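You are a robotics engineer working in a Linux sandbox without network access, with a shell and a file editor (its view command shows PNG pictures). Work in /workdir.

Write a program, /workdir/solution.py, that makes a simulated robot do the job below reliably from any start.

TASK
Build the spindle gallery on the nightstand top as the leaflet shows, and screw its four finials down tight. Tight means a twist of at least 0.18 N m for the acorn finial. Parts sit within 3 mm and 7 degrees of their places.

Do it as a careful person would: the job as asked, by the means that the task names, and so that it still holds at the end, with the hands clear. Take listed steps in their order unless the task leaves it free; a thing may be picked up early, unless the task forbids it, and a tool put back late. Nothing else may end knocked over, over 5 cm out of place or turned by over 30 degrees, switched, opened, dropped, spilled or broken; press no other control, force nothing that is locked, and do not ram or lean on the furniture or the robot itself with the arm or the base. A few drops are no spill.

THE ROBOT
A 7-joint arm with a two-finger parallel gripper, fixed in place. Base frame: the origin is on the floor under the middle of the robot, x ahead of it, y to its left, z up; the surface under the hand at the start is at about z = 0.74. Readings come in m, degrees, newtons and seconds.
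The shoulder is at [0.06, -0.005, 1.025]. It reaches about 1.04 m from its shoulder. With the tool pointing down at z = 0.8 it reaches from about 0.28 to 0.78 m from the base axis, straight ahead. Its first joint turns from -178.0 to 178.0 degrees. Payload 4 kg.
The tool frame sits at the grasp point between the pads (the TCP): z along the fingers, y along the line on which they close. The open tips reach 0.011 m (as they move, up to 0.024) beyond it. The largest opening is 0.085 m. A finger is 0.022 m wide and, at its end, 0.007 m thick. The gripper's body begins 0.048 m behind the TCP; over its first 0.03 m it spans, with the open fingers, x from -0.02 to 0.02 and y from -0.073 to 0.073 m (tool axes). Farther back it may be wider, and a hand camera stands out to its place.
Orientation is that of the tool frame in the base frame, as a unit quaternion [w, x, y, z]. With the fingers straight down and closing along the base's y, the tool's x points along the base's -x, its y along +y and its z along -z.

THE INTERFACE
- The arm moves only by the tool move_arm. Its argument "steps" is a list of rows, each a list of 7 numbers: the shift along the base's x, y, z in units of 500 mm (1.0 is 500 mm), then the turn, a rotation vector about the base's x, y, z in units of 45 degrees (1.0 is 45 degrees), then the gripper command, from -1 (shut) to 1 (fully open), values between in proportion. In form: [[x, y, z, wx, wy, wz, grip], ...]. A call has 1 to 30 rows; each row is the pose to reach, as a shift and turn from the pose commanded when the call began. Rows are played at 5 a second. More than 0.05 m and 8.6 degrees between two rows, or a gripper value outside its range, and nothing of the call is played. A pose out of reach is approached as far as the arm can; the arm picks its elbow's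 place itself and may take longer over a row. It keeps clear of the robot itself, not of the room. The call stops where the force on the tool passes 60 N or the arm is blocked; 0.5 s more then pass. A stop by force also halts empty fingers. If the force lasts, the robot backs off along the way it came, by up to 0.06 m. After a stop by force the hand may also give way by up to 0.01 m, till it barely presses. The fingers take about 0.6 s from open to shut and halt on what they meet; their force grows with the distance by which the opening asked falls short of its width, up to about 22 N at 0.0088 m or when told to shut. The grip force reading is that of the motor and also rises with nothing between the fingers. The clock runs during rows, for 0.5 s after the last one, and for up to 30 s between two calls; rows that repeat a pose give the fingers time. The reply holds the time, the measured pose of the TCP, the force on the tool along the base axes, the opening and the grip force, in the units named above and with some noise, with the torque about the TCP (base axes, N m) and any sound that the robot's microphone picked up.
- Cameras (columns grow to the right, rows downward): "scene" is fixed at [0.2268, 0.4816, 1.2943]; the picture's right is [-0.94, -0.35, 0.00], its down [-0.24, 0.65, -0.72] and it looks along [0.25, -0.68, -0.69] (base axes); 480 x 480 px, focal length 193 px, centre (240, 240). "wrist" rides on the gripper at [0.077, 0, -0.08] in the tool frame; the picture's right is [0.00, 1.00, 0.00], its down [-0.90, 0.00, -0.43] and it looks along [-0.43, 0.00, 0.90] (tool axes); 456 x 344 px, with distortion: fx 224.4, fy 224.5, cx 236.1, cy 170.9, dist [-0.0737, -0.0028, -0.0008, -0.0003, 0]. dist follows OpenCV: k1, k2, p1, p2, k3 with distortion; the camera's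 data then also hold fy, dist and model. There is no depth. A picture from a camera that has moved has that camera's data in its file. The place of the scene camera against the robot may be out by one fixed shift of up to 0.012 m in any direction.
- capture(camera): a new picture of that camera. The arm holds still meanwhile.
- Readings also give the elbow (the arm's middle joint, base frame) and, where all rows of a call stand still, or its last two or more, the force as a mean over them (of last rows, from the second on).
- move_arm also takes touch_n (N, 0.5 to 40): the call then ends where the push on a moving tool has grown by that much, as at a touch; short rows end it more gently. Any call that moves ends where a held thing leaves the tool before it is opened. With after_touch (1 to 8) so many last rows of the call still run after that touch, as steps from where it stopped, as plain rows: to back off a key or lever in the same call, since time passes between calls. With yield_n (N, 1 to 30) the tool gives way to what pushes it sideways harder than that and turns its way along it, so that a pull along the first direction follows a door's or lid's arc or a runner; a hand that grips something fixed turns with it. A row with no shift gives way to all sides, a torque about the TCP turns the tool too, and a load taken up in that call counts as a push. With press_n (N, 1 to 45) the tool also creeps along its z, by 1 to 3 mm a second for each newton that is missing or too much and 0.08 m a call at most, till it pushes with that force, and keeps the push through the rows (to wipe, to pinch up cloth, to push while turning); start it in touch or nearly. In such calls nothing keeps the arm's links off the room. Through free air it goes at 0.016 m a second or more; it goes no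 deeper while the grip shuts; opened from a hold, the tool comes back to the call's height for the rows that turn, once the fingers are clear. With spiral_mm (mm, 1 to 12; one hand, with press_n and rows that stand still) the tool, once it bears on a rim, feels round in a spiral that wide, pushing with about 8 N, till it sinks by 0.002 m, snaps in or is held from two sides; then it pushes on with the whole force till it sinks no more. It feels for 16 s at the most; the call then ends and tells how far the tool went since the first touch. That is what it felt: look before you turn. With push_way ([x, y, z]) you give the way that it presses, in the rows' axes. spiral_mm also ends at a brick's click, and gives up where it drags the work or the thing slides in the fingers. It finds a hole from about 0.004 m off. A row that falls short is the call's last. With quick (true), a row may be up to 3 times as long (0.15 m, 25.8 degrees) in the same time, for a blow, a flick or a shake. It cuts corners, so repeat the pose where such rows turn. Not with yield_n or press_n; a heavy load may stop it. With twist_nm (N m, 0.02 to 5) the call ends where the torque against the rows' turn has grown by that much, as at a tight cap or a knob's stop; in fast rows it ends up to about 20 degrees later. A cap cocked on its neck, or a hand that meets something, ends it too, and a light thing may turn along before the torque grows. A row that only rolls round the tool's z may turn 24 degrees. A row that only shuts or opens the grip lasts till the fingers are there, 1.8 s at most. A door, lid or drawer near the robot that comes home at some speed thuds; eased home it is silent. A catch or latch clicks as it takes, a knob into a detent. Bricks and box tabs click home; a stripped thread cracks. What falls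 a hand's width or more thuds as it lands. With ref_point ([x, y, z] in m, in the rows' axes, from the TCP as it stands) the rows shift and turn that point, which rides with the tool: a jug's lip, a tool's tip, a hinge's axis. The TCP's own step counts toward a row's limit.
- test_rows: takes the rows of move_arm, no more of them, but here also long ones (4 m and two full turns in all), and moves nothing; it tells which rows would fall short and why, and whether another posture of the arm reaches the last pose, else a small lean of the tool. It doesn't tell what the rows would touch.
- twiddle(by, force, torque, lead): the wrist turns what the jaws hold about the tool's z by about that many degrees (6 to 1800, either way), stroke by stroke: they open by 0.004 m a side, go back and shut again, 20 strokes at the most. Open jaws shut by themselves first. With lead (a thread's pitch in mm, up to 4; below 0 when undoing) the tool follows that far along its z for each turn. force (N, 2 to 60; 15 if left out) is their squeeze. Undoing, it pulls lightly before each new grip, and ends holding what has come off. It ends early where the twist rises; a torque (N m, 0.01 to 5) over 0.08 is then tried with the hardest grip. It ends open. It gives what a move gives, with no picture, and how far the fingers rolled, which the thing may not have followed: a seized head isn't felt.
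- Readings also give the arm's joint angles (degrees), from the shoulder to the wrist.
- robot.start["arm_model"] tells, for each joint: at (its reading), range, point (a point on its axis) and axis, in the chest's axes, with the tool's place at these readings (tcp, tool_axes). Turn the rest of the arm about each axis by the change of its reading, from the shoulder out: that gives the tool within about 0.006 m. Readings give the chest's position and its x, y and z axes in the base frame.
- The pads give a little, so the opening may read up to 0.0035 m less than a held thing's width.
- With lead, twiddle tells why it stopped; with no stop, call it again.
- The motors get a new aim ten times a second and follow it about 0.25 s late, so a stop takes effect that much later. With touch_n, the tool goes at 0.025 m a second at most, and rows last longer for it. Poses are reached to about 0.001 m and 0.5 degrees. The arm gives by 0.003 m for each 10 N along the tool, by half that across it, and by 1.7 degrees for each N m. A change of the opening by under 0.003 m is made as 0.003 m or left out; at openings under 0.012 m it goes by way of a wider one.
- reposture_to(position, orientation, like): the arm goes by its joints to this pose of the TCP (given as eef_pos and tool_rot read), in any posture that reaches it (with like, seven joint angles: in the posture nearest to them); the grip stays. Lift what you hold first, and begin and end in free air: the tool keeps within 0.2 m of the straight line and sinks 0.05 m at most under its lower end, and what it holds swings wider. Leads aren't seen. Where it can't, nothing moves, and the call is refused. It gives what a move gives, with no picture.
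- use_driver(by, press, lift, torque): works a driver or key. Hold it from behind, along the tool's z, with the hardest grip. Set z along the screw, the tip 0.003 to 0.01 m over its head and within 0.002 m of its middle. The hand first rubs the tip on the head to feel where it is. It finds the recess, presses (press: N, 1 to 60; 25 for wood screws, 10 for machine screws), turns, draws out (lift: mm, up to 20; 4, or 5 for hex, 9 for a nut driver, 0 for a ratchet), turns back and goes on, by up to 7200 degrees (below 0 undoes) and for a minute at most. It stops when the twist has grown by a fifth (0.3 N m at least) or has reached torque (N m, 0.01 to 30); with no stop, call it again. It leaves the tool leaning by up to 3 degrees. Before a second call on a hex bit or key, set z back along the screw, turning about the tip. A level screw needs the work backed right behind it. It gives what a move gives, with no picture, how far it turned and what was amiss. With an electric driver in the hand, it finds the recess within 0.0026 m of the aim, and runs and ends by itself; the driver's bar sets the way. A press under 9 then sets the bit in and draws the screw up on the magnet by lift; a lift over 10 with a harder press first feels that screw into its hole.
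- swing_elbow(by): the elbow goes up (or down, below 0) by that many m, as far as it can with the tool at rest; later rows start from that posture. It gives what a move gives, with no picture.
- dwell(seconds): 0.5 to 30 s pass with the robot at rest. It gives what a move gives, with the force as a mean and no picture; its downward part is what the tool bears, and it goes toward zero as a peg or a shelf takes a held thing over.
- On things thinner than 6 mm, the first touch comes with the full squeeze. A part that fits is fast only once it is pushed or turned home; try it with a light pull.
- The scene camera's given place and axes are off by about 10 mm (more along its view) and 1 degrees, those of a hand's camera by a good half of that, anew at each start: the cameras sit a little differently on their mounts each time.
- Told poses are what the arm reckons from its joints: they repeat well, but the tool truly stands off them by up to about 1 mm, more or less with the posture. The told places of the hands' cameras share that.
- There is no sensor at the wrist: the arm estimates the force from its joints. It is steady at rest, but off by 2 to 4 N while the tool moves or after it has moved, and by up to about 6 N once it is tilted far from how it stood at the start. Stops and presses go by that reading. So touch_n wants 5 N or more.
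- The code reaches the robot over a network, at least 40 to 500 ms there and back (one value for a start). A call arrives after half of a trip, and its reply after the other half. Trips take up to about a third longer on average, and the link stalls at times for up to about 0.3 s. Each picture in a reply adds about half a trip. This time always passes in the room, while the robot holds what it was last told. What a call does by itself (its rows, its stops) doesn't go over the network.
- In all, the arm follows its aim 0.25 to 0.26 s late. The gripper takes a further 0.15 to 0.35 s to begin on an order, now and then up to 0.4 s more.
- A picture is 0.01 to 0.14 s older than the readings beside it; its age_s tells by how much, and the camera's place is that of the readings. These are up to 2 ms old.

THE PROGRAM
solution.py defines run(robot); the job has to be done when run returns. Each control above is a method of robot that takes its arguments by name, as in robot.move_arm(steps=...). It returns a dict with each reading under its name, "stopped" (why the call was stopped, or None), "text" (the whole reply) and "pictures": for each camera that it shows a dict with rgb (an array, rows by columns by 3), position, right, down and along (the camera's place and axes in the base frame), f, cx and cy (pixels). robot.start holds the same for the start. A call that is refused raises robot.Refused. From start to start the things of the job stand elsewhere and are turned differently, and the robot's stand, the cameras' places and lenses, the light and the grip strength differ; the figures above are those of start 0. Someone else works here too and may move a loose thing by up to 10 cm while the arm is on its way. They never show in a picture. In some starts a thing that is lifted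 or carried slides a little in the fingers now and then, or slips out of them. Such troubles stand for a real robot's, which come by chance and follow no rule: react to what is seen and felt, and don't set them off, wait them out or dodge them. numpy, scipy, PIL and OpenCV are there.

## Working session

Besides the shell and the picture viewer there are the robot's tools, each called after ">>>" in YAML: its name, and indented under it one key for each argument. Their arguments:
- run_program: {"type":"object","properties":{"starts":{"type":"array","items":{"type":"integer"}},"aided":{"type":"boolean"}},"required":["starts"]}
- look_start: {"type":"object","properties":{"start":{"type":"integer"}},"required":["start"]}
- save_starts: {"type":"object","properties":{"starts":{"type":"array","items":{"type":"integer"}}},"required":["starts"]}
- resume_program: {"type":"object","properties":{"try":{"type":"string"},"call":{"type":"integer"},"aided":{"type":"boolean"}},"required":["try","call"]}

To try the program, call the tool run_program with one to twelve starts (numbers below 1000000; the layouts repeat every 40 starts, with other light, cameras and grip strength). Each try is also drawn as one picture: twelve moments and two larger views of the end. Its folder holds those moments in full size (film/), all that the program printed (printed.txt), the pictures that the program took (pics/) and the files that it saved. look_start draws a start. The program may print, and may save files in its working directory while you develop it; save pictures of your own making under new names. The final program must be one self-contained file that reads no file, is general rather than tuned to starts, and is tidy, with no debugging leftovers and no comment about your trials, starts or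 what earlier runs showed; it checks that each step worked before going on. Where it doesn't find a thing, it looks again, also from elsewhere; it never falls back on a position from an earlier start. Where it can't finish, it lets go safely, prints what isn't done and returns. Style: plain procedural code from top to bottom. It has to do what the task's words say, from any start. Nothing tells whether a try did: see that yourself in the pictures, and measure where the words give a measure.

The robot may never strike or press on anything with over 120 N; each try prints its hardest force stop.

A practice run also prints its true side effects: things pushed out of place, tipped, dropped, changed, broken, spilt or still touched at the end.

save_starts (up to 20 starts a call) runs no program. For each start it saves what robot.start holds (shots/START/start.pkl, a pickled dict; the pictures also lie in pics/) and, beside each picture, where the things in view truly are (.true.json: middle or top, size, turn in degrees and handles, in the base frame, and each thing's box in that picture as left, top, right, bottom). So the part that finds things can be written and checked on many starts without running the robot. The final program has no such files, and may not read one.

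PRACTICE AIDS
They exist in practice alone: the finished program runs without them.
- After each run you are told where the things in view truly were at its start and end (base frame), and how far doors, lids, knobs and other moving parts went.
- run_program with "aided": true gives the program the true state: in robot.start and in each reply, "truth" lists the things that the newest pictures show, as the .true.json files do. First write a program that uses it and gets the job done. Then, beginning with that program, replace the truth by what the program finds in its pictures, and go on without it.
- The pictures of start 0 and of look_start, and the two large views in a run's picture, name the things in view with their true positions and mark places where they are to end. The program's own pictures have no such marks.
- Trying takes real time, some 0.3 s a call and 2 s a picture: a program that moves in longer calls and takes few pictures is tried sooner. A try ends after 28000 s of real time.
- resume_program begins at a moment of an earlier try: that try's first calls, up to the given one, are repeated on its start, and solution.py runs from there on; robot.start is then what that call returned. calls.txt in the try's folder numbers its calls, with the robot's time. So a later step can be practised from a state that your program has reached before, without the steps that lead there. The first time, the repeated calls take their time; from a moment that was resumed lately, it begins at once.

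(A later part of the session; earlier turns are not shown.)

```bash
cd /workdir; cat src/10_head* src/20_motion*
```

```text
"""Builds the spindle gallery on the nightstand top and screws its four finials tight.

Lengths are in metres and angles in degrees, in the robot's base frame.
"""
import math
from contextlib import suppress
from functools import partial
from itertools import chain, islice, product
from types import SimpleNamespace

import cv2
import numpy as np
from scipy.optimize import least_squares
from scipy.spatial.transform import Rotation

FULL_OPEN = 0.085
CAMERA_PLACE = np.array([0.077, 0.0, -0.08])
CAMERA_TILT = 25.5
CAMERA_AXES = Rotation.from_euler("ZX", [90.0, -CAMERA_TILT], degrees=True).as_matrix()
WRIST_BOXES = [((0.035, -0.018, -0.125), (0.1, 0.018, -0.072)), ((0.035, -0.05, -0.18), (0.088, 0.05, -0.13)),
               ((-0.06, -0.02, -0.125), (-0.035, 0.02, -0.07)), ((-0.048, -0.048, -0.36), (0.048, 0.048, -0.12))]
UP = np.array([0.0, 0.0, 1.0])

# Boxes as length, width and height; turned parts as (height, radius) along their outline.
BOXES = {"top": (0.310, 0.184, 0.018), "rack": (0.136, 0.136, 0.018), "leaflet": (0.42, 0.193, 0.265),
         "long rail": (0.292, 0.022, 0.016), "short rail": (0.166, 0.022, 0.016)}
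PROFILES = {"post": [(z, 0.0108) for z in np.linspace(0.0, 0.05, 4)],
            "spindle": [(0.0, 0.003), *[(z, 0.0065) for z in np.linspace(0.0065, 0.0565, 4)], (0.063, 0.003)],
            "finial": [(0.0, 0.0102), (0.008, 0.0122), (0.012, 0.013), (0.016, 0.0128), (0.020, 0.0117),
                       (0.024, 0.0095), (0.027, 0.007), (0.0295, 0.0038), (0.031, 0.0005)]}
MIDDLES = {"post": 0.025, "spindle": 0.0315, "long rail": 0.008, "short rail": 0.008, "finial": 0.012}
COUNTS = {"post": 4, "spindle": 9, "long rail": 1, "short rail": 2, "finial": 4}

# Places on the nightstand top, in its own frame, and heights over the bench.
RODS = [(-0.135, 0.072), (0.135, 0.072), (-0.135, -0.072), (0.135, -0.072)]
HOLES = [(x, 0.072) for x in (-0.09, -0.045, 0.0, 0.045, 0.09)] + [(x, y) for x in (-0.135, 0.135) for y in (0.024, -0.024)]
RACK_HOLES = [(x, y) for x in (-0.045, 0.0, 0.045) for y in (-0.045, 0.0, 0.045)]
TOP_FACE, POST_TOP, RAIL_TOP, ROD_TIP = 0.018, 0.068, 0.084, 0.094
TENON = 0.0065

# The leaflet's steps in their order: part, place, yaw and height. A short rail's x points to its notched end.
STEPS = [SimpleNamespace(kind=kind, xy=xy, yaw=yaw, height=height) for kind, places, yaw, height in (
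    ("post", RODS, 0.0, TOP_FACE),
    ("spindle", HOLES, 0.0, TOP_FACE - TENON),
    ("long rail", [(0.0, 0.072)], 0.0, POST_TOP),
    ("short rail", [(-0.135, 0.0), (0.135, 0.0)], 90.0, POST_TOP),
    ("finial", RODS, 0.0, RAIL_TOP)) for xy in places]

# For each part: its width, how high it is gripped, and how far above its seat it meets the rod's tip or the hole's rim.
WIDTHS = {"post": 0.0216, "spindle": 0.013, "long rail": 0.022, "short rail": 0.022, "finial": 0.026}
GRIP_HEIGHTS = {"post": 0.035, "spindle": 0.0435, "long rail": 0.0165, "short rail": 0.0165, "finial": 0.017}
ENTRIES = {"post": ROD_TIP - TOP_FACE, "spindle": TENON, "long rail": ROD_TIP - POST_TOP, "short rail": ROD_TIP - POST_TOP,
           "finial": ROD_TIP - RAIL_TOP}

# Where a part's hole for the rod opens, along it and above its underside; and how far aslant the hand may hold the part.
ROD_HOLES = {"post": (0.0, 0.05), "long rail": (0.135, 0.008), "short rail": (0.072, 0.016)}
STEEPEST = {"post": 45, "spindle": 45, "long rail": 15, "short rail": 15, "finial": 0}

S = SimpleNamespace()


class Trouble(Exception):
    """A step did not work out."""


# ---------------------------------------------------------------- geometry

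def wrap(angle):
    return (angle + 180.0) % 360.0 - 180.0


def heading(v):
    return math.degrees(math.atan2(v[1], v[0]))


def unit(angle):
    return np.array([math.cos(math.radians(angle)), math.sin(math.radians(angle)), 0.0])


def spun(angle):
    return np.c_[unit(angle), unit(angle + 90.0), UP]


def flat(v):
    return np.linalg.norm(np.asarray(v)[..., :2], axis=-1)


def thing(kind, xy, yaw=0.0, height=0.0):
    """A thing whose underside's middle stands at xy, so high over the bench."""
    return SimpleNamespace(kind=kind, pos=np.array([xy[0], xy[1], S.bench + height]), rot=spun(yaw), hole=None, stray=False)


def lying(kind, xy, yaw=0.0, height=0.0):
    """A turned part on its side, with its middle over xy and its upper end toward yaw."""
    part = thing(kind, xy[:2] - MIDDLES[kind] * unit(yaw)[:2], yaw, height + WIDTHS[kind] / 2)
    part.rot, part.stray = np.c_[-UP, unit(yaw + 90.0), unit(yaw)], True
    return part


def tipped(kind, xy, yaw=0.0, height=0.0, angle=90.0):
    """A rail that is turned about its length by an angle, with its middle over xy."""
    part = thing(kind, xy, yaw, height)
    part.rot, part.stray = Rotation.from_euler("ZX", [yaw, angle], degrees=True).as_matrix(), True
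    part.pos += (part.pos[2] - cloud(part)[:, 2].min()) * UP - MIDDLES[kind] * part.rot[:, 2] * [1, 1, 0]
    return part


def leaning(rail, rise):
    """A rail as it would rest with one end on the ground, and the end toward its x so much higher than the other."""
    angle = math.asin(rail.rot[2, 0]) - math.asin(rise / BOXES[rail.kind][0])
    rot = Rotation.from_rotvec(angle * unit(yaw_of(rail) + 90.0)).as_matrix()
    part = carried(rail, middle(rail) - rot @ middle(rail), rot)
    foot = min(cloud(part), key=lambda point: point[2])
    part.pos, part.stray = part.pos + (S.bench + ground(foot) - foot[2]) * UP, True
    return part


def upright(part):
    return part.rot[2, 2] > 0.75


def lies(part):
    return part.kind in PROFILES and not upright(part)


def middle(part):
    return part.pos + MIDDLES.get(part.kind, 0.0) * part.rot[:, 2]


def yaw_of(part):
    return heading(part.rot[:, 2 if lies(part) else 0])


def move(part, shift, turn):
    """Shifts a thing along the bench, and turns it about the plumb line through its middle."""
    part.pos = middle(part) + spun(turn) @ (part.pos - middle(part)) + [shift[0], shift[1], 0.0]
    part.rot = spun(turn) @ part.rot


def at(part, xy, z=0.0):
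    """Base-frame places of points given in a thing's own frame."""
    xy = np.asarray(xy, float)
    return part.pos + xy @ part.rot[:, :2].T + z * part.rot[:, 2]


def goal_of(step):
    return thing(step.kind, at(S.top, step.xy), yaw_of(S.top) + step.yaw, step.height)


def carried(part, pos, rot):
    """A thing given in a frame, as it stands when that frame has this place and these axes."""
    return SimpleNamespace(kind=part.kind, pos=pos + rot @ part.pos, rot=rot @ part.rot, hole=None, stray=False)


def relative(part, pos, rot):
    """The inverse of carried."""
    return carried(part, -rot.T @ pos, rot.T)


def cloud(part):
    """Points that span a thing's convex hull. The long rail is half as high at its lapped ends."""
    if part.kind in BOXES:
        length, width, height = BOXES[part.kind]
        levels = [(length, 0.0), (length, height)]
        if part.kind == "long rail":
            levels = [(length, 0.0), (length, height / 2), (length - 2 * width, height)]
        local = np.array([(x * size, y * width, z) for x in (-0.5, 0.5) for y in (-0.5, 0.5) for size, z in levels])
    else:
        local = np.array([r * unit(a) + z * UP for z, r in PROFILES[part.kind] for a in range(0, 360, 10)])
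    return part.pos + local @ part.rot.T


def girth(held):
    """The width of a held thing between the fingers."""
    return np.ptp(cloud(held)[:, 1])


def skin(part):
    """Points all over what a hand from above can meet of a thing. The leaflet stands like a roof."""
    if part.kind not in BOXES:
        return cloud(part)
    length, width, height = BOXES[part.kind]
    x, y = np.meshgrid(*[np.linspace(-size / 2, size / 2, int(size / 0.005) + 2) for size in (length, width)])
    z = height * (1 - 2 * np.abs(y) / width) if part.kind == "leaflet" else np.full_like(x, height)
    local = np.c_[x.ravel(), y.ravel(), z.ravel()]
    if part.kind == "top":
        local = np.vstack([local, [(*rod, z) for rod in RODS for z in np.linspace(TOP_FACE, ROD_TIP, 12)]])
    return part.pos + local @ part.rot.T


def gap(points, boxes):
    """The least distance from the points to any of the boxes; below zero inside one."""
    beyond = np.maximum(boxes[:, None, 0] - points, points - boxes[:, None, 1])
    return (np.linalg.norm(np.maximum(beyond, 0), axis=2) + np.minimum(beyond.max(axis=2), 0)).min(initial=1.0)


def room(p, rot, width, points, held=None):
    """How far the hand at a pose, with what it holds, stays from these points."""
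    boxes = [*hand_boxes(width), *WRIST_BOXES] + ([(cloud(held).min(axis=0), cloud(held).max(axis=0))] if held else [])
    return gap((points[flat(points - p) < 0.24] - p) @ rot, np.array(boxes))


def lowest(p, rot):
    """How low the wrist and its camera hang at a pose."""
    return p[2] + (np.array(WRIST_BOXES) * rot[2]).min(axis=1).sum(axis=1).min()


def hand_boxes(width):
    """The gripper at an opening, as (lower corner, upper corner) boxes in the tool frame."""
    tip, half = finger_reach(width), width / 2
    finger = [((-0.011, half, tip - 0.02), (0.011, half + 0.008, tip)),
              ((-0.012, half, tip - 0.04), (0.012, half + 0.016, tip - 0.02)),
              ((-0.014, half, tip - 0.05), (0.014, half + 0.034, tip - 0.04)),
              ((-0.02, min(half, 0.013), -0.075), (0.02, half + 0.034, tip - 0.048))]
    mirrored = [((a[0], -b[1], a[2]), (b[0], -a[1], b[2])) for a, b in finger]
    body = [((-x, -y, -0.14), (x, y, z)) for x, y, z in ((0.02, 0.03, -0.048), (0.02, 0.07, -0.06), (0.038, 0.04, -0.078))]
    return np.array(finger + mirrored + body)


def finger_reach(width):
    """How far the fingertips stand out beyond the grasp point."""
    return math.sqrt(0.0572 ** 2 - (width / 2 - 0.0015) ** 2) - 0.0322 + 0.0035 * width / FULL_OPEN


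# ---------------------------------------------------------------- the arm

def orientation(yaw, pitch=0.0, roll=0.0):
    """Fingers down with the camera on the side of yaw; pitch swings the fingertips to that side."""
    return Rotation.from_euler("ZYX", [yaw, -pitch, 180.0 + roll], degrees=True).as_matrix()


def note(reply):
    w, x, y, z = reply["tool_rot"]
    S.reply, S.rot, S.pos = reply, Rotation.from_quat([x, y, z, w]).as_matrix(), np.array(reply["eef_pos"]) + S.bias


def wake(robot):
    S.robot, S.bias, S.mount, S.bench = robot, np.zeros(3), np.zeros(6), 0.74
    S.top = S.rack = S.leaflet = S.held = S.taken = None
    S.loose, S.built, S.tight, S.offsets, S.misses, S.dropped = [], [], [], [], [], []
    S.clutter, S.margin, S.shaken = np.zeros((601, 601), np.uint8), 0.0005, False
    note(robot.start)
    S.aim, S.aim_rot, S.width = S.pos, S.rot, FULL_OPEN
    model = robot.start["arm_model"]
    joints = np.array(model["point"])
    S.shoulder = np.array(robot.start["chest position"]) + [joints[0, 0], joints[0, 1], joints[1, 2]]
    S.upper, S.fore = np.linalg.norm(joints[3] - joints[1]), np.linalg.norm(joints[5] - joints[3])
    S.hand = np.linalg.norm(np.array(model["tcp"]) - joints[5])
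    S.reach = S.upper + S.fore - 0.008


def azimuth(p):
    return heading(np.asarray(p)[:2] - S.shoulder[:2])


def radius(p):
    return flat(np.asarray(p)[..., :2] - S.shoulder[:2])


def reachable(p, rot):
    wrist = p - S.hand * rot[:, 2] - S.shoulder
    span = np.linalg.norm(wrist)
    if not 0.262 < span < S.reach or rot[2, 2] > -0.3 or abs(polar(p, rot)[3]) > 160:
        return False
    out = unit(heading(wrist))
    rise = math.asin(wrist[2] / span) + math.acos((S.upper ** 2 + span ** 2 - S.fore ** 2) / (2 * S.upper * span))
    forearm = (wrist - S.upper * (out * math.cos(rise) + UP * math.sin(rise))) / S.fore
    return np.cross(forearm, rot[:, 2]) @ np.cross(UP, out) > 0.17 and forearm @ rot[:, 2] > -0.28


def rod_reach():
    """How far out a rod may stand for the upright hand to bring a finial over it."""
    return math.sqrt(S.reach ** 2 - (S.bench + ROD_TIP + 0.045 + S.hand - S.shoulder[2]) ** 2)


def note_fall(kind):
    """A part that has fallen may lie any way up, and may have knocked spindles over."""
    S.dropped, S.shaken = S.dropped + [kind], S.shaken or kind != "post"


def play(poses, **options):
    """Runs through the poses. Returns whether the last one was reached."""
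    grip = float(np.clip(2 * S.width / FULL_OPEN - 1, -1, 1))
    while poses:
        count = 1
        while count < min(30, len(poses)) and angle_between(S.aim_rot, poses[count][1]) < 130:
            count += 1
        batch, poses = poses[:count], poses[count:]
        rows = [[*((p - S.aim) / 0.5), *(Rotation.from_matrix(rot @ S.aim_rot.T).as_rotvec(degrees=True) / 45), grip]
                for p, rot in batch]
        note(S.robot.move_arm(steps=np.array(rows).tolist(), **options))
        S.aim, S.aim_rot = batch[-1]
        lost = S.held and ("left the tool" in (S.reply["stopped"] or "") or S.reply["opening"] < girth(S.held) / 2)
        short = np.linalg.norm(S.pos - S.aim) > 0.004 or poses and angle_between(S.rot, S.aim_rot) > 3
        if lost or short or S.reply["stopped"]:
            S.aim, S.aim_rot = S.pos, S.rot
            if lost:
                log("LOST", S.held.kind, S.pos * 1000, S.reply["opening"], S.reply["clock"])
                kind, S.held = S.held.kind, None
                note_fall(kind)
                raise Trouble(f"a {kind} slipped out of the fingers")
            return False
        S.aim = S.aim + 0.3 * (S.pos - S.aim)
        S.aim_rot = between(S.aim_rot, S.rot, 0.3)
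    return True


def angle_between(first, last):
    return math.degrees(Rotation.from_matrix(last @ first.T).magnitude())


def between(first, last, share):
    return Rotation.from_rotvec(share * Rotation.from_matrix(last @ first.T).as_rotvec()).as_matrix() @ first


def glide(p, rot=None, step=0.015, **options):
    """Moves in a straight line. Returns whether it got there."""
    rot = S.aim_rot if rot is None else rot
    count = max(math.ceil(np.linalg.norm(p - S.aim) / step), math.ceil(angle_between(S.aim_rot, rot) / 5), 1)
    shares = np.arange(1, count + 1) / count
    return play([(S.aim + share * (p - S.aim), between(S.aim_rot, rot, share)) for share in shares], **options)


def settle(p, rot):
    """Goes to a pose close by as exactly as the arm can."""
    glide(p, rot)
    for _ in range(3):
        if flat(S.pos - p) < 0.00045:
            break
        glide(S.aim + (p - S.pos) * [1, 1, 0], rot)


def set_opening(width):
    S.width = width
    play([(S.aim, S.aim_rot)] * 2)


def polar(p, rot, spin=0.0):
    """A pose as radius, azimuth and height, with yaw from the radial line, pitch and roll."""
    yaw, pitch, roll = Rotation.from_matrix(rot).as_euler("ZYX", degrees=True)
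    return np.array([radius(p), azimuth(p), p[2], spin + wrap(yaw - azimuth(p) - spin), -pitch, wrap(roll - 180.0)])


def pose_of(key):
    """The inverse of polar; a pose beyond the arm's reach is drawn in."""
    p, rot = S.shoulder * [1, 1, 0] + key[0] * unit(key[1]) + key[2] * UP, orientation(key[1] + key[3], key[4], key[5])
    wrist = p - S.hand * rot[:, 2] - S.shoulder
    excess = flat(wrist) - math.sqrt((S.reach - 0.0002) ** 2 - wrist[2] ** 2)
    return p - max(excess, 0.0) * unit(heading(wrist)), rot


def route(p, rot, height, limit):
    """Poses up to a height, round the shoulder within a radius, and down to the goal. A steeply leaning hand goes upright."""
    first, last = polar(S.aim, S.aim_rot, np.clip(S.reply["joint angles"][6], -90, 90)), polar(p, rot)
    keys = np.array([first, first, first, last, last, last])
    keys[1:5, 2] = np.maximum(keys[1:5, 2], height)
    keys[2:4, 0] = np.minimum(keys[2:4, 0], limit)
    if np.abs(keys[:, 4:]).max() > 47:
        keys[2:4, 4:] = 0.0
    for key in keys[1:5]:
        while np.abs(key[4:]).max() > 3 and not reachable(*pose_of(key)):
            key[4:] *= 0.9
    poses = []
    for a, b in zip(keys, keys[1:]):
        d = b - a
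        shift = math.hypot(d[0], d[2], max(a[0], b[0]) * math.radians(d[1]))
        count = math.ceil(max(shift / 0.035, math.hypot(abs(d[1] + d[3]) + abs(d[5]), d[4]) / 7.0))
        poses += [pose_of(a + d * (i + 1) / count) for i in range(count)]
    return poses or [(p, rot)]


def unwind():
    """Rises high over the bench, and there sets the arm's joints straight."""
    log("unwind", S.reply["joint angles"], polar(S.pos, S.rot))
    side, level = azimuth(S.pos), S.bench + 0.38
    for turn in (0, -20, 20, 0, -40, 40, 0, -20, 20):
        play(route(*pose_of([0.48, side, level, np.clip(S.reply["joint angles"][6], -120, 120), 0, 0]), level, 0.48))
        if S.pos[2] > level - 0.08:
            p, rot = pose_of([0.5, side + turn, level, 0, 0, 0])
            x, y, z, w = Rotation.from_matrix(rot).as_quat()
            straight = [side + turn, 25, 0, 55, 0, 100, 0]
            with suppress(S.robot.Refused):
                note(S.robot.reposture_to(position=p.tolist(), orientation=[w, x, y, z], like=straight))
                S.aim, S.aim_rot = S.pos, S.rot
                log("unwound", S.reply["joint angles"], polar(S.pos, S.rot))
                return


def travel(p, rot, height=None):
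    """Goes to a pose by a route that clears the work and the leaflet."""
    points = skin(S.leaflet)[::3] if S.leaflet else np.zeros((0, 3))
    height = height or S.bench + 0.185
    for attempt in range(3):
        if attempt or abs(S.reply["joint angles"][0] - azimuth(S.pos)) > 95 or S.reply["joint angles"][5] < 0:
            unwind()
        ends = min(room(*pose, S.reply["opening"], points, S.held) for pose in ((p, rot), (S.aim, S.aim_rot)))
        for level, limit in [(height, limit) for limit in (1.0, 0.6, 0.52, 0.44, 0.36)] + [(S.bench + 0.36, 0.5)]:
            poses = route(p, rot, level, limit)
            if all(room(*pose, S.reply["opening"], points, S.held) > min(ends - 0.002, 0.02) for pose in poses):
                break
        if play(poses + poses[-1:] * 2) or not S.reply["stopped"] and np.linalg.norm(S.pos - p) < 0.012 and glide(p, rot):
            return
        log("travel stopped", S.reply["stopped"], (S.pos - p) * 1000, S.reply["joint angles"], [l for l in S.reply["text"].split("\n") if "reach" in l])
        if S.reply["stopped"] and "robot's body" not in S.reply["stopped"]:
            break
    raise Trouble("the arm was stopped on its way")


def view_pose(target, distance, yaw, pitch, above=0.0):
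    """The pose from which a target shows so many degrees above the middle of the picture."""
    rot, lean = orientation(yaw, pitch), math.radians(CAMERA_TILT - above)
    return target - rot @ (distance * np.array([-math.sin(lean), 0.0, math.cos(lean)]) + CAMERA_PLACE), rot
```

```bash
cd /workdir; cat src/30_vision*
```

```text
# ---------------------------------------------------------------- pictures

def look():
    """Takes a wrist picture, and ties the tool's readings to the camera's."""
    pic = picture(S.robot.capture(camera="wrist")["pictures"]["wrist"], S.reply["opening"])
    S.offsets.append(pic.tool_pos - S.reply["eef_pos"])
    bias = np.median(S.offsets[-7:], axis=0)
    S.bias, S.aim, S.pos, S.rot = bias, S.aim + bias - S.bias, pic.tool_pos, pic.tool_rot
    return pic


def picture(raw, opening):
    u, _, vt = np.linalg.svd(np.c_[raw["right"], raw["down"], raw["along"]])
    pic = SimpleNamespace(raw=raw, rgb=raw["rgb"].astype(np.float32), axes=u @ vt, opening=opening, blind=None)
    pic.tool_rot = pic.axes @ CAMERA_AXES.T
    pic.tool_pos = raw["position"] - pic.tool_rot @ CAMERA_PLACE
    logs = np.log(cv2.GaussianBlur(pic.rgb, (0, 0), 0.8) + 6.0)
    pic.light, pic.tint = logs[..., 1], logs[..., ::2] - logs[..., 1:2]
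    return pic


def camera(pic):
    """The camera's true place and axes, with the error of its mount taken out."""
    return pic.raw["position"] + pic.axes @ S.mount[:3], pic.axes @ Rotation.from_rotvec(S.mount[3:]).as_matrix()


def project(pic, points):
    place, axes = camera(pic)
    d = (np.asarray(points) - place) @ axes
    depth = np.maximum(d[..., 2], 1e-3)
    x, y = np.clip(d[..., 0] / depth, -1.5, 1.5), np.clip(d[..., 1] / depth, -1.5, 1.5)
    k1, k2, p1, p2, k3 = pic.raw["dist"]
    r = np.minimum(x * x + y * y, 2.6)
    gain = 1 + r * (k1 + r * (k2 + r * k3))
    x, y = x * gain + 2 * p1 * x * y + p2 * (r + 2 * x * x), y * gain + p1 * (r + 2 * y * y) + 2 * p2 * x * y
    return np.stack([pic.raw["cx"] + pic.raw["f"] * x, pic.raw["cy"] + pic.raw["fy"] * y], axis=-1)


def unproject(pic, pixels, z):
    """Where the rays through these pixels meet the level z."""
    lens = np.array([[pic.raw["f"], 0, pic.raw["cx"]], [0, pic.raw["fy"], pic.raw["cy"]], [0, 0, 1.0]])
    xy = cv2.undistortPoints(np.array(pixels, float).reshape(-1, 1, 2), lens, np.array(pic.raw["dist"], float))[:, 0]
    place, axes = camera(pic)
    rays = np.c_[xy, np.ones(len(xy))] @ axes.T
    return place + rays * ((z - place[2]) / np.minimum(rays[:, 2:], -1e-3))


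def sample(image, pixels, outside=0.0):
    pixels = pixels.astype(np.float32)
    return cv2.remap(image, pixels[..., 0], pixels[..., 1], cv2.INTER_LINEAR,
                     borderMode=cv2.BORDER_CONSTANT, borderValue=(outside,) * 3)


def outline(pic, points, spacing=3.0):
    """Points along the silhouette of a convex body, and their level outward normals."""
    place, _ = camera(pic)
    shadow = (points[:, :2] - place[:2]) / np.maximum(place[2] - points[:, 2:], 0.005)
    order = cv2.convexHull(shadow.astype(np.float32), returnPoints=False).ravel()
    corners, ahead = points[order], points[np.roll(order, -1)]
    sides = shadow[np.roll(order, -1)] - shadow[order]
    lengths = np.linalg.norm(sides, axis=1) + 1e-9
    ends = np.cumsum(lengths)
    marks = np.linspace(0, ends[-1], int(np.clip(ends[-1] * pic.raw["f"] / spacing, 16, 400)), endpoint=False)
    side = np.searchsorted(ends, marks, side="right")
    share = (1 - (ends[side] - marks) / lengths[side])[:, None]
    normals = np.c_[sides[:, 1], -sides[:, 0], np.zeros(len(sides))] / lengths[:, None]
    return corners[side] * (1 - share) + ahead[side] * share, normals[side]


def covered(pic, bodies):
    """The pixels that these convex bodies fill."""
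    mask = np.zeros(pic.rgb.shape[:2], np.uint8)
    for points in bodies:
        cv2.fillPoly(mask, [np.round(project(pic, outline(pic, points)[0])).astype(np.int32)], 1)
    return mask.astype(np.float32)


def blind(pic):
    """The pixels that the gripper hides."""
    if pic.blind is None:
        mask = np.zeros(pic.rgb.shape[:2], np.uint8)
        for low, high in hand_boxes(pic.opening):
            corners = np.array(list(product((low[0], high[0]), (low[1], high[1]), (max(low[2], -0.09), high[2]))))
            pixels = project(pic, pic.tool_pos + corners @ pic.tool_rot.T)
            cv2.fillConvexPoly(mask, cv2.convexHull(np.round(pixels).astype(np.int32)), 1)
        pic.blind = cv2.dilate(mask, np.ones((7, 7), np.uint8)).astype(np.float32)
    return pic.blind


def known(but=None):
    """All things whose places are known."""
    return [part for part in [S.top, S.rack, S.leaflet, *S.loose, *map(goal_of, S.built)] if part and part is not but]


def hidden(pic, but=None):
    """The pixels filled by the gripper, by what it holds and by all things but one."""
    things = [part for part in known(but) if part.kind != "leaflet"]
    things += [carried(S.held, pic.tool_pos, pic.tool_rot)] if S.held and but is not S.held else []
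    return np.maximum(blind(pic), covered(pic, [cloud(part) for part in things]))


def tints(pic, pixels):
    """How much redder and how much bluer than the bench the picture is at these pixels."""
    tint = sample(pic.tint, pixels) - S.bench_tint
    return tint[..., 0], tint[..., 1]


def crossings(pic, points, normals, span):
    """Pixels across an outline at each of its points, half a pixel apart; and a pixel's size there."""
    pixel = 0.0005 / np.linalg.norm(project(pic, points + 0.0005 * normals) - project(pic, points), axis=1).clip(1e-3)
    steps = np.arange(-2 * span - 7, 2 * span + 8)
    return project(pic, points[:, None] + normals[:, None] * (pixel[:, None] * steps / 2)[..., None]), pixel


def window(values, first, last):
    """For each place along the crossings, the mean of the samples from first to last beside it."""
    return np.mean([values[:, 7 + i:values.shape[1] - 7 + i] for i in range(first, last + 1)], axis=0)


def wood_edges(pic, pixels, clear):
    """The sample at which wood gives way to the bench on each crossing, and whether it does."""
    red, blue = tints(pic, pixels)
    inner, outer = window(red, -6, -1), window(red, 1, 6)
    plain = (window(red, 4, 7) < 0.4 * inner + 0.01) & (window(red, 4, 7) < 0.1) & (window(blue, 4, 7) < 0.1)
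    nearness = 1 - 0.3 * np.abs(np.linspace(-1, 1, inner.shape[1]))
    score = np.where(plain & clear & (inner - outer > 0.08), inner - outer, 0.0) * nearness
    best = score.argmax(axis=1)
    colours = sample(pic.rgb, pixels)[np.arange(len(best))[:, None], best[:, None] + np.arange(15)]
    wood, bench = colours[:, :3].mean(axis=1), colours[:, -3:].mean(axis=1)
    contrast = wood - bench
    share = ((colours[:, 2:-2] - bench[:, None]) * contrast[:, None]).sum(axis=2) / ((contrast ** 2).sum(axis=1)[:, None] + 1.0)
    return best + share.clip(-0.1, 1.1).sum(axis=1) - 5.5, score.max(axis=1) > 0


def face_edges(pic, pixels, clear):
    """The sample at which a bright wooden face first falls off on each crossing, and whether it does."""
    light = sample(pic.rgb, pixels)[..., 0]
    inner = window(light, -7, -4)
    fall = (window(light, -3, -1) - window(light, 1, 3)) / (inner + 6.0)
    peak = (fall >= np.roll(fall, 1, axis=1)) & (fall >= np.roll(fall, -1, axis=1)) & (fall > 0.09)
    valid = peak & clear & (window(tints(pic, pixels)[0], -7, -4) > 0.12) & (inner > 0.75 * np.median(inner[:, 0]))
    valid[:, [0, -1]] = False
    best = valid.argmax(axis=1).clip(1, None)
    before, crest, after = fall[np.arange(len(best))[:, None], best[:, None] + np.arange(-1, 2)].T
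    return best + ((after - before) / (2 * (2 * crest - before - after) + 1e-6)).clip(-1, 1), valid.any(axis=1)


def fit(part, pics, span=8):
    """Shifts and turns a thing until its outline lies on the edges in the pictures: for a board, that of its face.

    Returns the share of the visible outline that matches, and how uncertain the place is.
    """
    board = part.kind in ("top", "rack")
    masks = [hidden(pic, part) for pic in pics]
    for reach in (span, max(span // 2, 2), 2, 2):
        rows, values, weights, visible = [], [], [], 0
        for pic, mask in zip(pics, masks):
            points, normals = outline(pic, cloud(part)[1::2] if board else cloud(part))
            pixels, pixel = crossings(pic, points, normals, reach)
            clear = window(sample(mask, pixels, 1.0), -7, 7) == 0
            place, found = wood_edges(pic, pixels, clear)
            if board:
                side_shows = ((camera(pic)[0] - points) * normals).sum(axis=1) > 0.004
                rim, seen = face_edges(pic, pixels, clear)
                place, found = np.where(side_shows, rim, place), np.where(side_shows, 0.4 * seen, found)
            arm = np.cross(points - part.pos, normals)[:, 2] * (part.kind in BOXES)
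            rows.append(np.c_[normals[:, :2], arm])
            values.append((place / 2 - reach) * pixel)
            weights.append(found / pixel)
            visible += clear[:, 2 * reach].sum()
        rows, values, weights = np.vstack(rows), np.concatenate(values), np.concatenate(weights)
        if np.count_nonzero(weights) < 8:
            return 0.0, 1.0
        change = np.zeros(3)
        for slack in np.geomspace(reach, max(reach / 4, 0.5), 6):
            miss = (values - rows @ change) * weights
            trust = weights ** 2 / (1 + (miss / slack) ** 2) ** 2
            normal = rows.T @ (rows * trust[:, None]) + np.diag([1e4, 1e4, 1e2])
            change = np.linalg.solve(normal, rows.T @ (values * trust))
        move(part, change, math.degrees(change[2]))
    quality = np.count_nonzero((weights > 0) & (np.abs(miss) < 1.2)) / max(visible, 1)
    return min(quality, 1.0), math.sqrt(np.trace(np.linalg.inv(normal)[:2, :2]))


def dot(pic, point, size, search=0.004, axes=np.eye(3)):
    """The middle of the dark hole with this radius near a point, in the plane through it, or None."""
    cell = size / 8
    half = int((search + 2 * size) / cell)
    x, y = np.meshgrid(np.arange(-half, half + 1) * cell, np.arange(-half, half + 1) * cell)
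    places = point + x[..., None] * axes[:, 0] + y[..., None] * axes[:, 1]
    pixels = project(pic, places)
    light = np.log(sample(pic.rgb, pixels, 1.0)[..., 0] + 6.0)
    inside = np.hypot(*np.mgrid[-16:17, -16:17])
    disc, ring = (inside <= 7).astype(np.float32), ((inside >= 10) & (inside <= 12.5)).astype(np.float32)
    response = cv2.filter2D(light, -1, ring / ring.sum() - disc / disc.sum())
    response[np.hypot(x, y) > search] = 0
    row, col = np.unravel_index(response.argmax(), response.shape)
    if response[row, col] < 0.2:
        return None
    centre = places[row, col]
    spokes = np.array([unit(a) for a in range(0, 360, 15)]) @ axes.T
    steps = np.linspace(0.3, 1.6, 27) * size
    for _ in range(3):
        pixels = project(pic, centre + spokes[:, None] * steps[:, None])
        if not (pixels > 1).all() or not (pixels < np.array(pic.rgb.shape[1::-1]) - 2).all():
            return None
        red = sample(pic.rgb, pixels)[..., 0]
        face, dark = red[:, -4:].mean(axis=1, keepdims=True), red[:, :8].mean(axis=1, keepdims=True)
        good = (face > 1.25 * dark + 2)[:, 0] & (face > 0.7 * np.median(face))[:, 0]
        if good.sum() < 17:
            return None
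        rim = steps[0] + ((face - red) / np.maximum(face - dark, 1)).clip(0, 1).sum(axis=1) * (steps[1] - steps[0])
        design = np.c_[spokes @ axes[:, :2], np.ones(len(spokes))]
        trust = good * 1.0
        for _ in range(3):
            shift = np.linalg.lstsq(design * trust[:, None], rim * trust, rcond=None)[0]
            trust = good / (1 + ((rim - design @ shift) / (0.08 * size)) ** 2)
        centre = centre + axes[:, :2] @ shift[:2]
    return centre if abs(shift[2] / size - 1) < 0.3 and trust.mean() > 0.5 else None


def dark_spots(pic, z):
    """All small dark spots on a bright ground, as places at the level z."""
    red = cv2.GaussianBlur(pic.rgb[..., 0], (0, 0), 0.7)
    around = cv2.morphologyEx(red, cv2.MORPH_CLOSE, cv2.getStructuringElement(cv2.MORPH_ELLIPSE, (17, 17)))
    count, _, stats, centres = cv2.connectedComponentsWithStats(((red < 0.82 * around) & (around > 60)).astype(np.uint8))
    keep = [i for i in range(1, count) if 3 <= stats[i, 4] <= 220 and max(stats[i, 2:4]) < 2 * min(stats[i, 2:4]) + 2]
    return unproject(pic, centres[keep], z) if keep else np.zeros((0, 3))


def spot_top(pic):
    """The nightstand top, from the pattern of its empty holes, or None."""
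    spots = dark_spots(pic, S.bench + TOP_FACE)
    gaps = flat(spots[:, None] - spots)
    best, most = None, 7.0
    for i, j in zip(*np.nonzero(np.abs(gaps - 0.18) < 0.016)):
        scale = gaps[i, j] / 0.18
        top = thing("top", (spots[i] + spots[j]) / 2, heading(spots[j] - spots[i]))
        top.pos = at(top, (0.0, -0.072 * scale))
        misses = flat(at(top, np.array(HOLES) * scale)[:, None] - spots).min(axis=1)
        score = (1 - (misses / 0.012).clip(0, 1) ** 2).sum()
        if score > most:
            best, most = top, score
    return best


def sight_holes(pic, top):
    """Pairs of hole number and pixel for the top's holes in a picture, given its rough place."""
    expected = at(top, HOLES, TOP_FACE)
    spots = dark_spots(pic, expected[0, 2])
    shifts = (spots[:, None] - expected).reshape(-1, 3)
    shifts = shifts[flat(shifts) < 0.03]
    if not len(shifts):
        return []
    votes = (flat(shifts[:, None] - shifts) < 0.007).sum(axis=1)
    shift = np.median(shifts[flat(shifts - shifts[votes.argmax()]) < 0.007], axis=0)
    found = [(i, dot(pic, place + shift, 0.004, 0.008)) for i, place in enumerate(expected)]
    return [(i, project(pic, place)) for i, place in found if place is not None] if votes.max() >= 4 else []


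def adjust_mount(sightings, top):
    """Solves for the camera mount's error, the top's place and the bench's height. Returns the error in pixels.

    The arm's own error shifts a picture as a whole, more so in a leaning posture, so such a shift counts for little.
    """
    def misses(x):
        S.mount, top.pos, top.rot = x[:6], x[6:9], spun(math.degrees(x[9]))
        holes = at(top, HOLES, TOP_FACE)
        errors = [x[:3] * 30, x[3:6] * 20, [(x[8] - 0.74) * 1000]]
        for pic, seen in sightings:
            miss = project(pic, holes[[i for i, _ in seen]]) - [pixel for _, pixel in seen]
            errors.append((miss - (0.7 if pic.tool_rot[2, 2] < -0.99 else 0.9) * miss.mean(axis=0)).ravel())
        return np.concatenate(errors)

    start = np.r_[S.mount, top.pos, math.radians(yaw_of(top))]
    errors = misses(least_squares(misses, start, loss="soft_l1", f_scale=0.4, x_scale=0.01).x)
    S.bench = top.pos[2]
    return np.median(np.abs(errors))


def learn_bench_tint(pics, top):
    ring = [(x, y) for x in np.linspace(-0.18, 0.18, 25) for y in np.linspace(-0.12, 0.12, 17) if abs(x) > 0.17 or abs(y) > 0.11]
    found = []
    for pic in pics:
        pixels = project(pic, at(top, ring))[None]
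        found.append(sample(pic.tint, pixels)[sample(blind(pic), pixels, 1.0) == 0])
    found = np.concatenate(found)
    S.bench_tint = np.median(found[found[:, 0] < np.percentile(found[:, 0], 70)], axis=0)
```

```bash
cd /workdir; cat src/35_map*
```

```text
# ---------------------------------------------------------------- the map of the bench

CELL = 0.0025


def grid():
    """Cells of the bench round the top: rows follow y and columns follow x."""
    steps = np.arange(-300, 301) * CELL
    x, y = np.meshgrid(S.map_middle[0] + steps, S.map_middle[1] + steps)
    return np.dstack([x, y, np.full_like(x, S.bench)])


def cells_of(points):
    return (np.asarray(points)[..., :2] - S.map_middle[:2]) / CELL + 300


def footprint(part, margin=0.0):
    mask = np.zeros((601, 601), np.uint8)
    cv2.fillConvexPoly(mask, cv2.convexHull(np.round(cells_of(cloud(part)) * 16).astype(np.int32)), 1, shift=4)
    return (cv2.distanceTransform(1 - mask, cv2.DIST_L2, 3) - cv2.distanceTransform(mask, cv2.DIST_L2, 3)) * CELL < margin


def carve(pics, height):
    """For each cell at a height: whether all views show wood there, whether they show the bench, or paper."""
    places = grid() + height * UP
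    views, wood, bench, paper = np.zeros((4, 601, 601))
    for pic in pics:
        pixels = project(pic, places)
        seen = sample(blind(pic), pixels, 1.0) == 0
        red, blue = tints(pic, pixels)
        views += seen
        wood += seen & (red - 0.7 * np.maximum(blue, 0) > 0.13)
        bench += seen & (np.abs(red) < 0.08) & (blue < 0.06)
        paper += seen & (blue > 0.11) & (red > 0.04)
    enough = views >= 2
    return enough & (wood > 0.85 * views), enough & (bench > 0.7 * views), enough & (paper > 0.85 * views)


def matches(values, bands, allowed, yaws, apart=0.02):
    """The scores, places and yaws at which a pattern fits a map, best first. A band is a weight, a half length and y limits."""
    half = int(max(band[1] for band in bands) / CELL * 1.5) + 2
    y, x = np.mgrid[-half:half + 1, -half:half + 1] * CELL
    best, best_yaw = np.full((601, 601), -1.0, np.float32), np.zeros((601, 601))
    for yaw in yaws:
        along, across = x * unit(yaw)[0] + y * unit(yaw)[1], y * unit(yaw)[0] - x * unit(yaw)[1]
        kernel, taken = np.zeros(x.shape, np.float32), np.zeros(x.shape, bool)
        for weight, length, low, high in bands:
            band = (np.abs(along) <= length) & (across >= low) & (across <= high) & ~taken
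            kernel, taken = kernel + np.float32(weight / band.sum()) * band, taken | band
        score = cv2.filter2D(values.astype(np.float32), -1, kernel)
        better = allowed & (score > best)
        best[better], best_yaw[better] = score[better], yaw
    while True:
        row, col = np.unravel_index(best.argmax(), best.shape)
        yield best[row, col], S.map_middle[:2] + (np.array([col, row]) - 300) * CELL, best_yaw[row, col]
        cv2.circle(best, (int(col), int(row)), int(apart / CELL), -1.0, -1)


def oblong(length, width, margin=0.01):
    """The pattern of a filled oblong with nothing round it."""
    return [(1.0, length / 2, -width / 2, width / 2), (-0.6, length / 2 + margin, -width / 2 - margin, width / 2 + margin)]


def find_box(kind, wood, allowed, yaws):
    score, xy, yaw = next(matches(wood, oblong(*BOXES[kind][:2]), allowed, yaws))
    return thing(kind, xy, yaw) if score > 0.55 else None


def find_leaflet(paper, bench):
    length, depth, _ = BOXES["leaflet"]
    bands = [(0.5, length / 2, 0.0, 0.025), (-0.5, length / 2 + 0.02, -0.015, 0.015)]
    allowed = (flat(grid() - S.top.pos) < 0.55) & S.surface
    score, xy, yaw = next(matches(paper * 1.0 - bench, bands, allowed, azimuth(S.top.pos) - 90 + np.arange(-70, 71, 2)))
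    log("leaflet", score)
    return thing("leaflet", xy + depth / 2 * unit(yaw + 90)[:2], yaw) if score > 0.5 else None


def bench_surface(bench):
    """The cells of the bench: the hull of the plain patches that reach up to the top."""
    plain = cv2.morphologyEx(bench.astype(np.uint8), cv2.MORPH_OPEN, np.ones((5, 5), np.uint8))
    _, labels = cv2.connectedComponents(plain | footprint(S.top, 0.02))
    joined = np.argwhere((labels == labels[tuple(cells_of(S.top.pos).astype(int)[::-1])]) & (plain > 0))
    return cv2.fillConvexPoly(np.zeros_like(plain), cv2.convexHull(joined[:, ::-1].astype(np.int32)), 1) > 0


def racked(hole):
    part = thing("spindle", at(S.rack, hole), yaw_of(S.rack), TOP_FACE - TENON)
    part.hole = hole
    return part


def map_bench(pics):
    """Finds the top, the rack, the leaflet and the bench's extent in the pictures of a survey."""
    wood, (_, bench, paper) = carve(pics, 0.008)[0], carve(pics, 0.0)
    if fit(S.top, pics, 4)[0] < 0.6:
        S.top = find_box("top", wood, flat(grid() - S.top.pos) < 0.16, yaw_of(S.top) + np.arange(-60, 61, 2)) or S.top
        if fit(S.top, pics, 4)[0] < 0.5:
            raise Trouble("the nightstand top is not to be seen")
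    S.surface = bench_surface(bench)
    S.leaflet = find_leaflet(paper, bench) or S.leaflet
    if S.rack is None:
        for part in known():
            wood &= S.surface & ~footprint(part, 0.004)
        S.rack = find_box("rack", wood, S.surface, range(0, 90, 3))
        if S.rack:
            fit(S.rack, pics, 4)
            S.loose += [racked(hole) for hole in RACK_HOLES]
```

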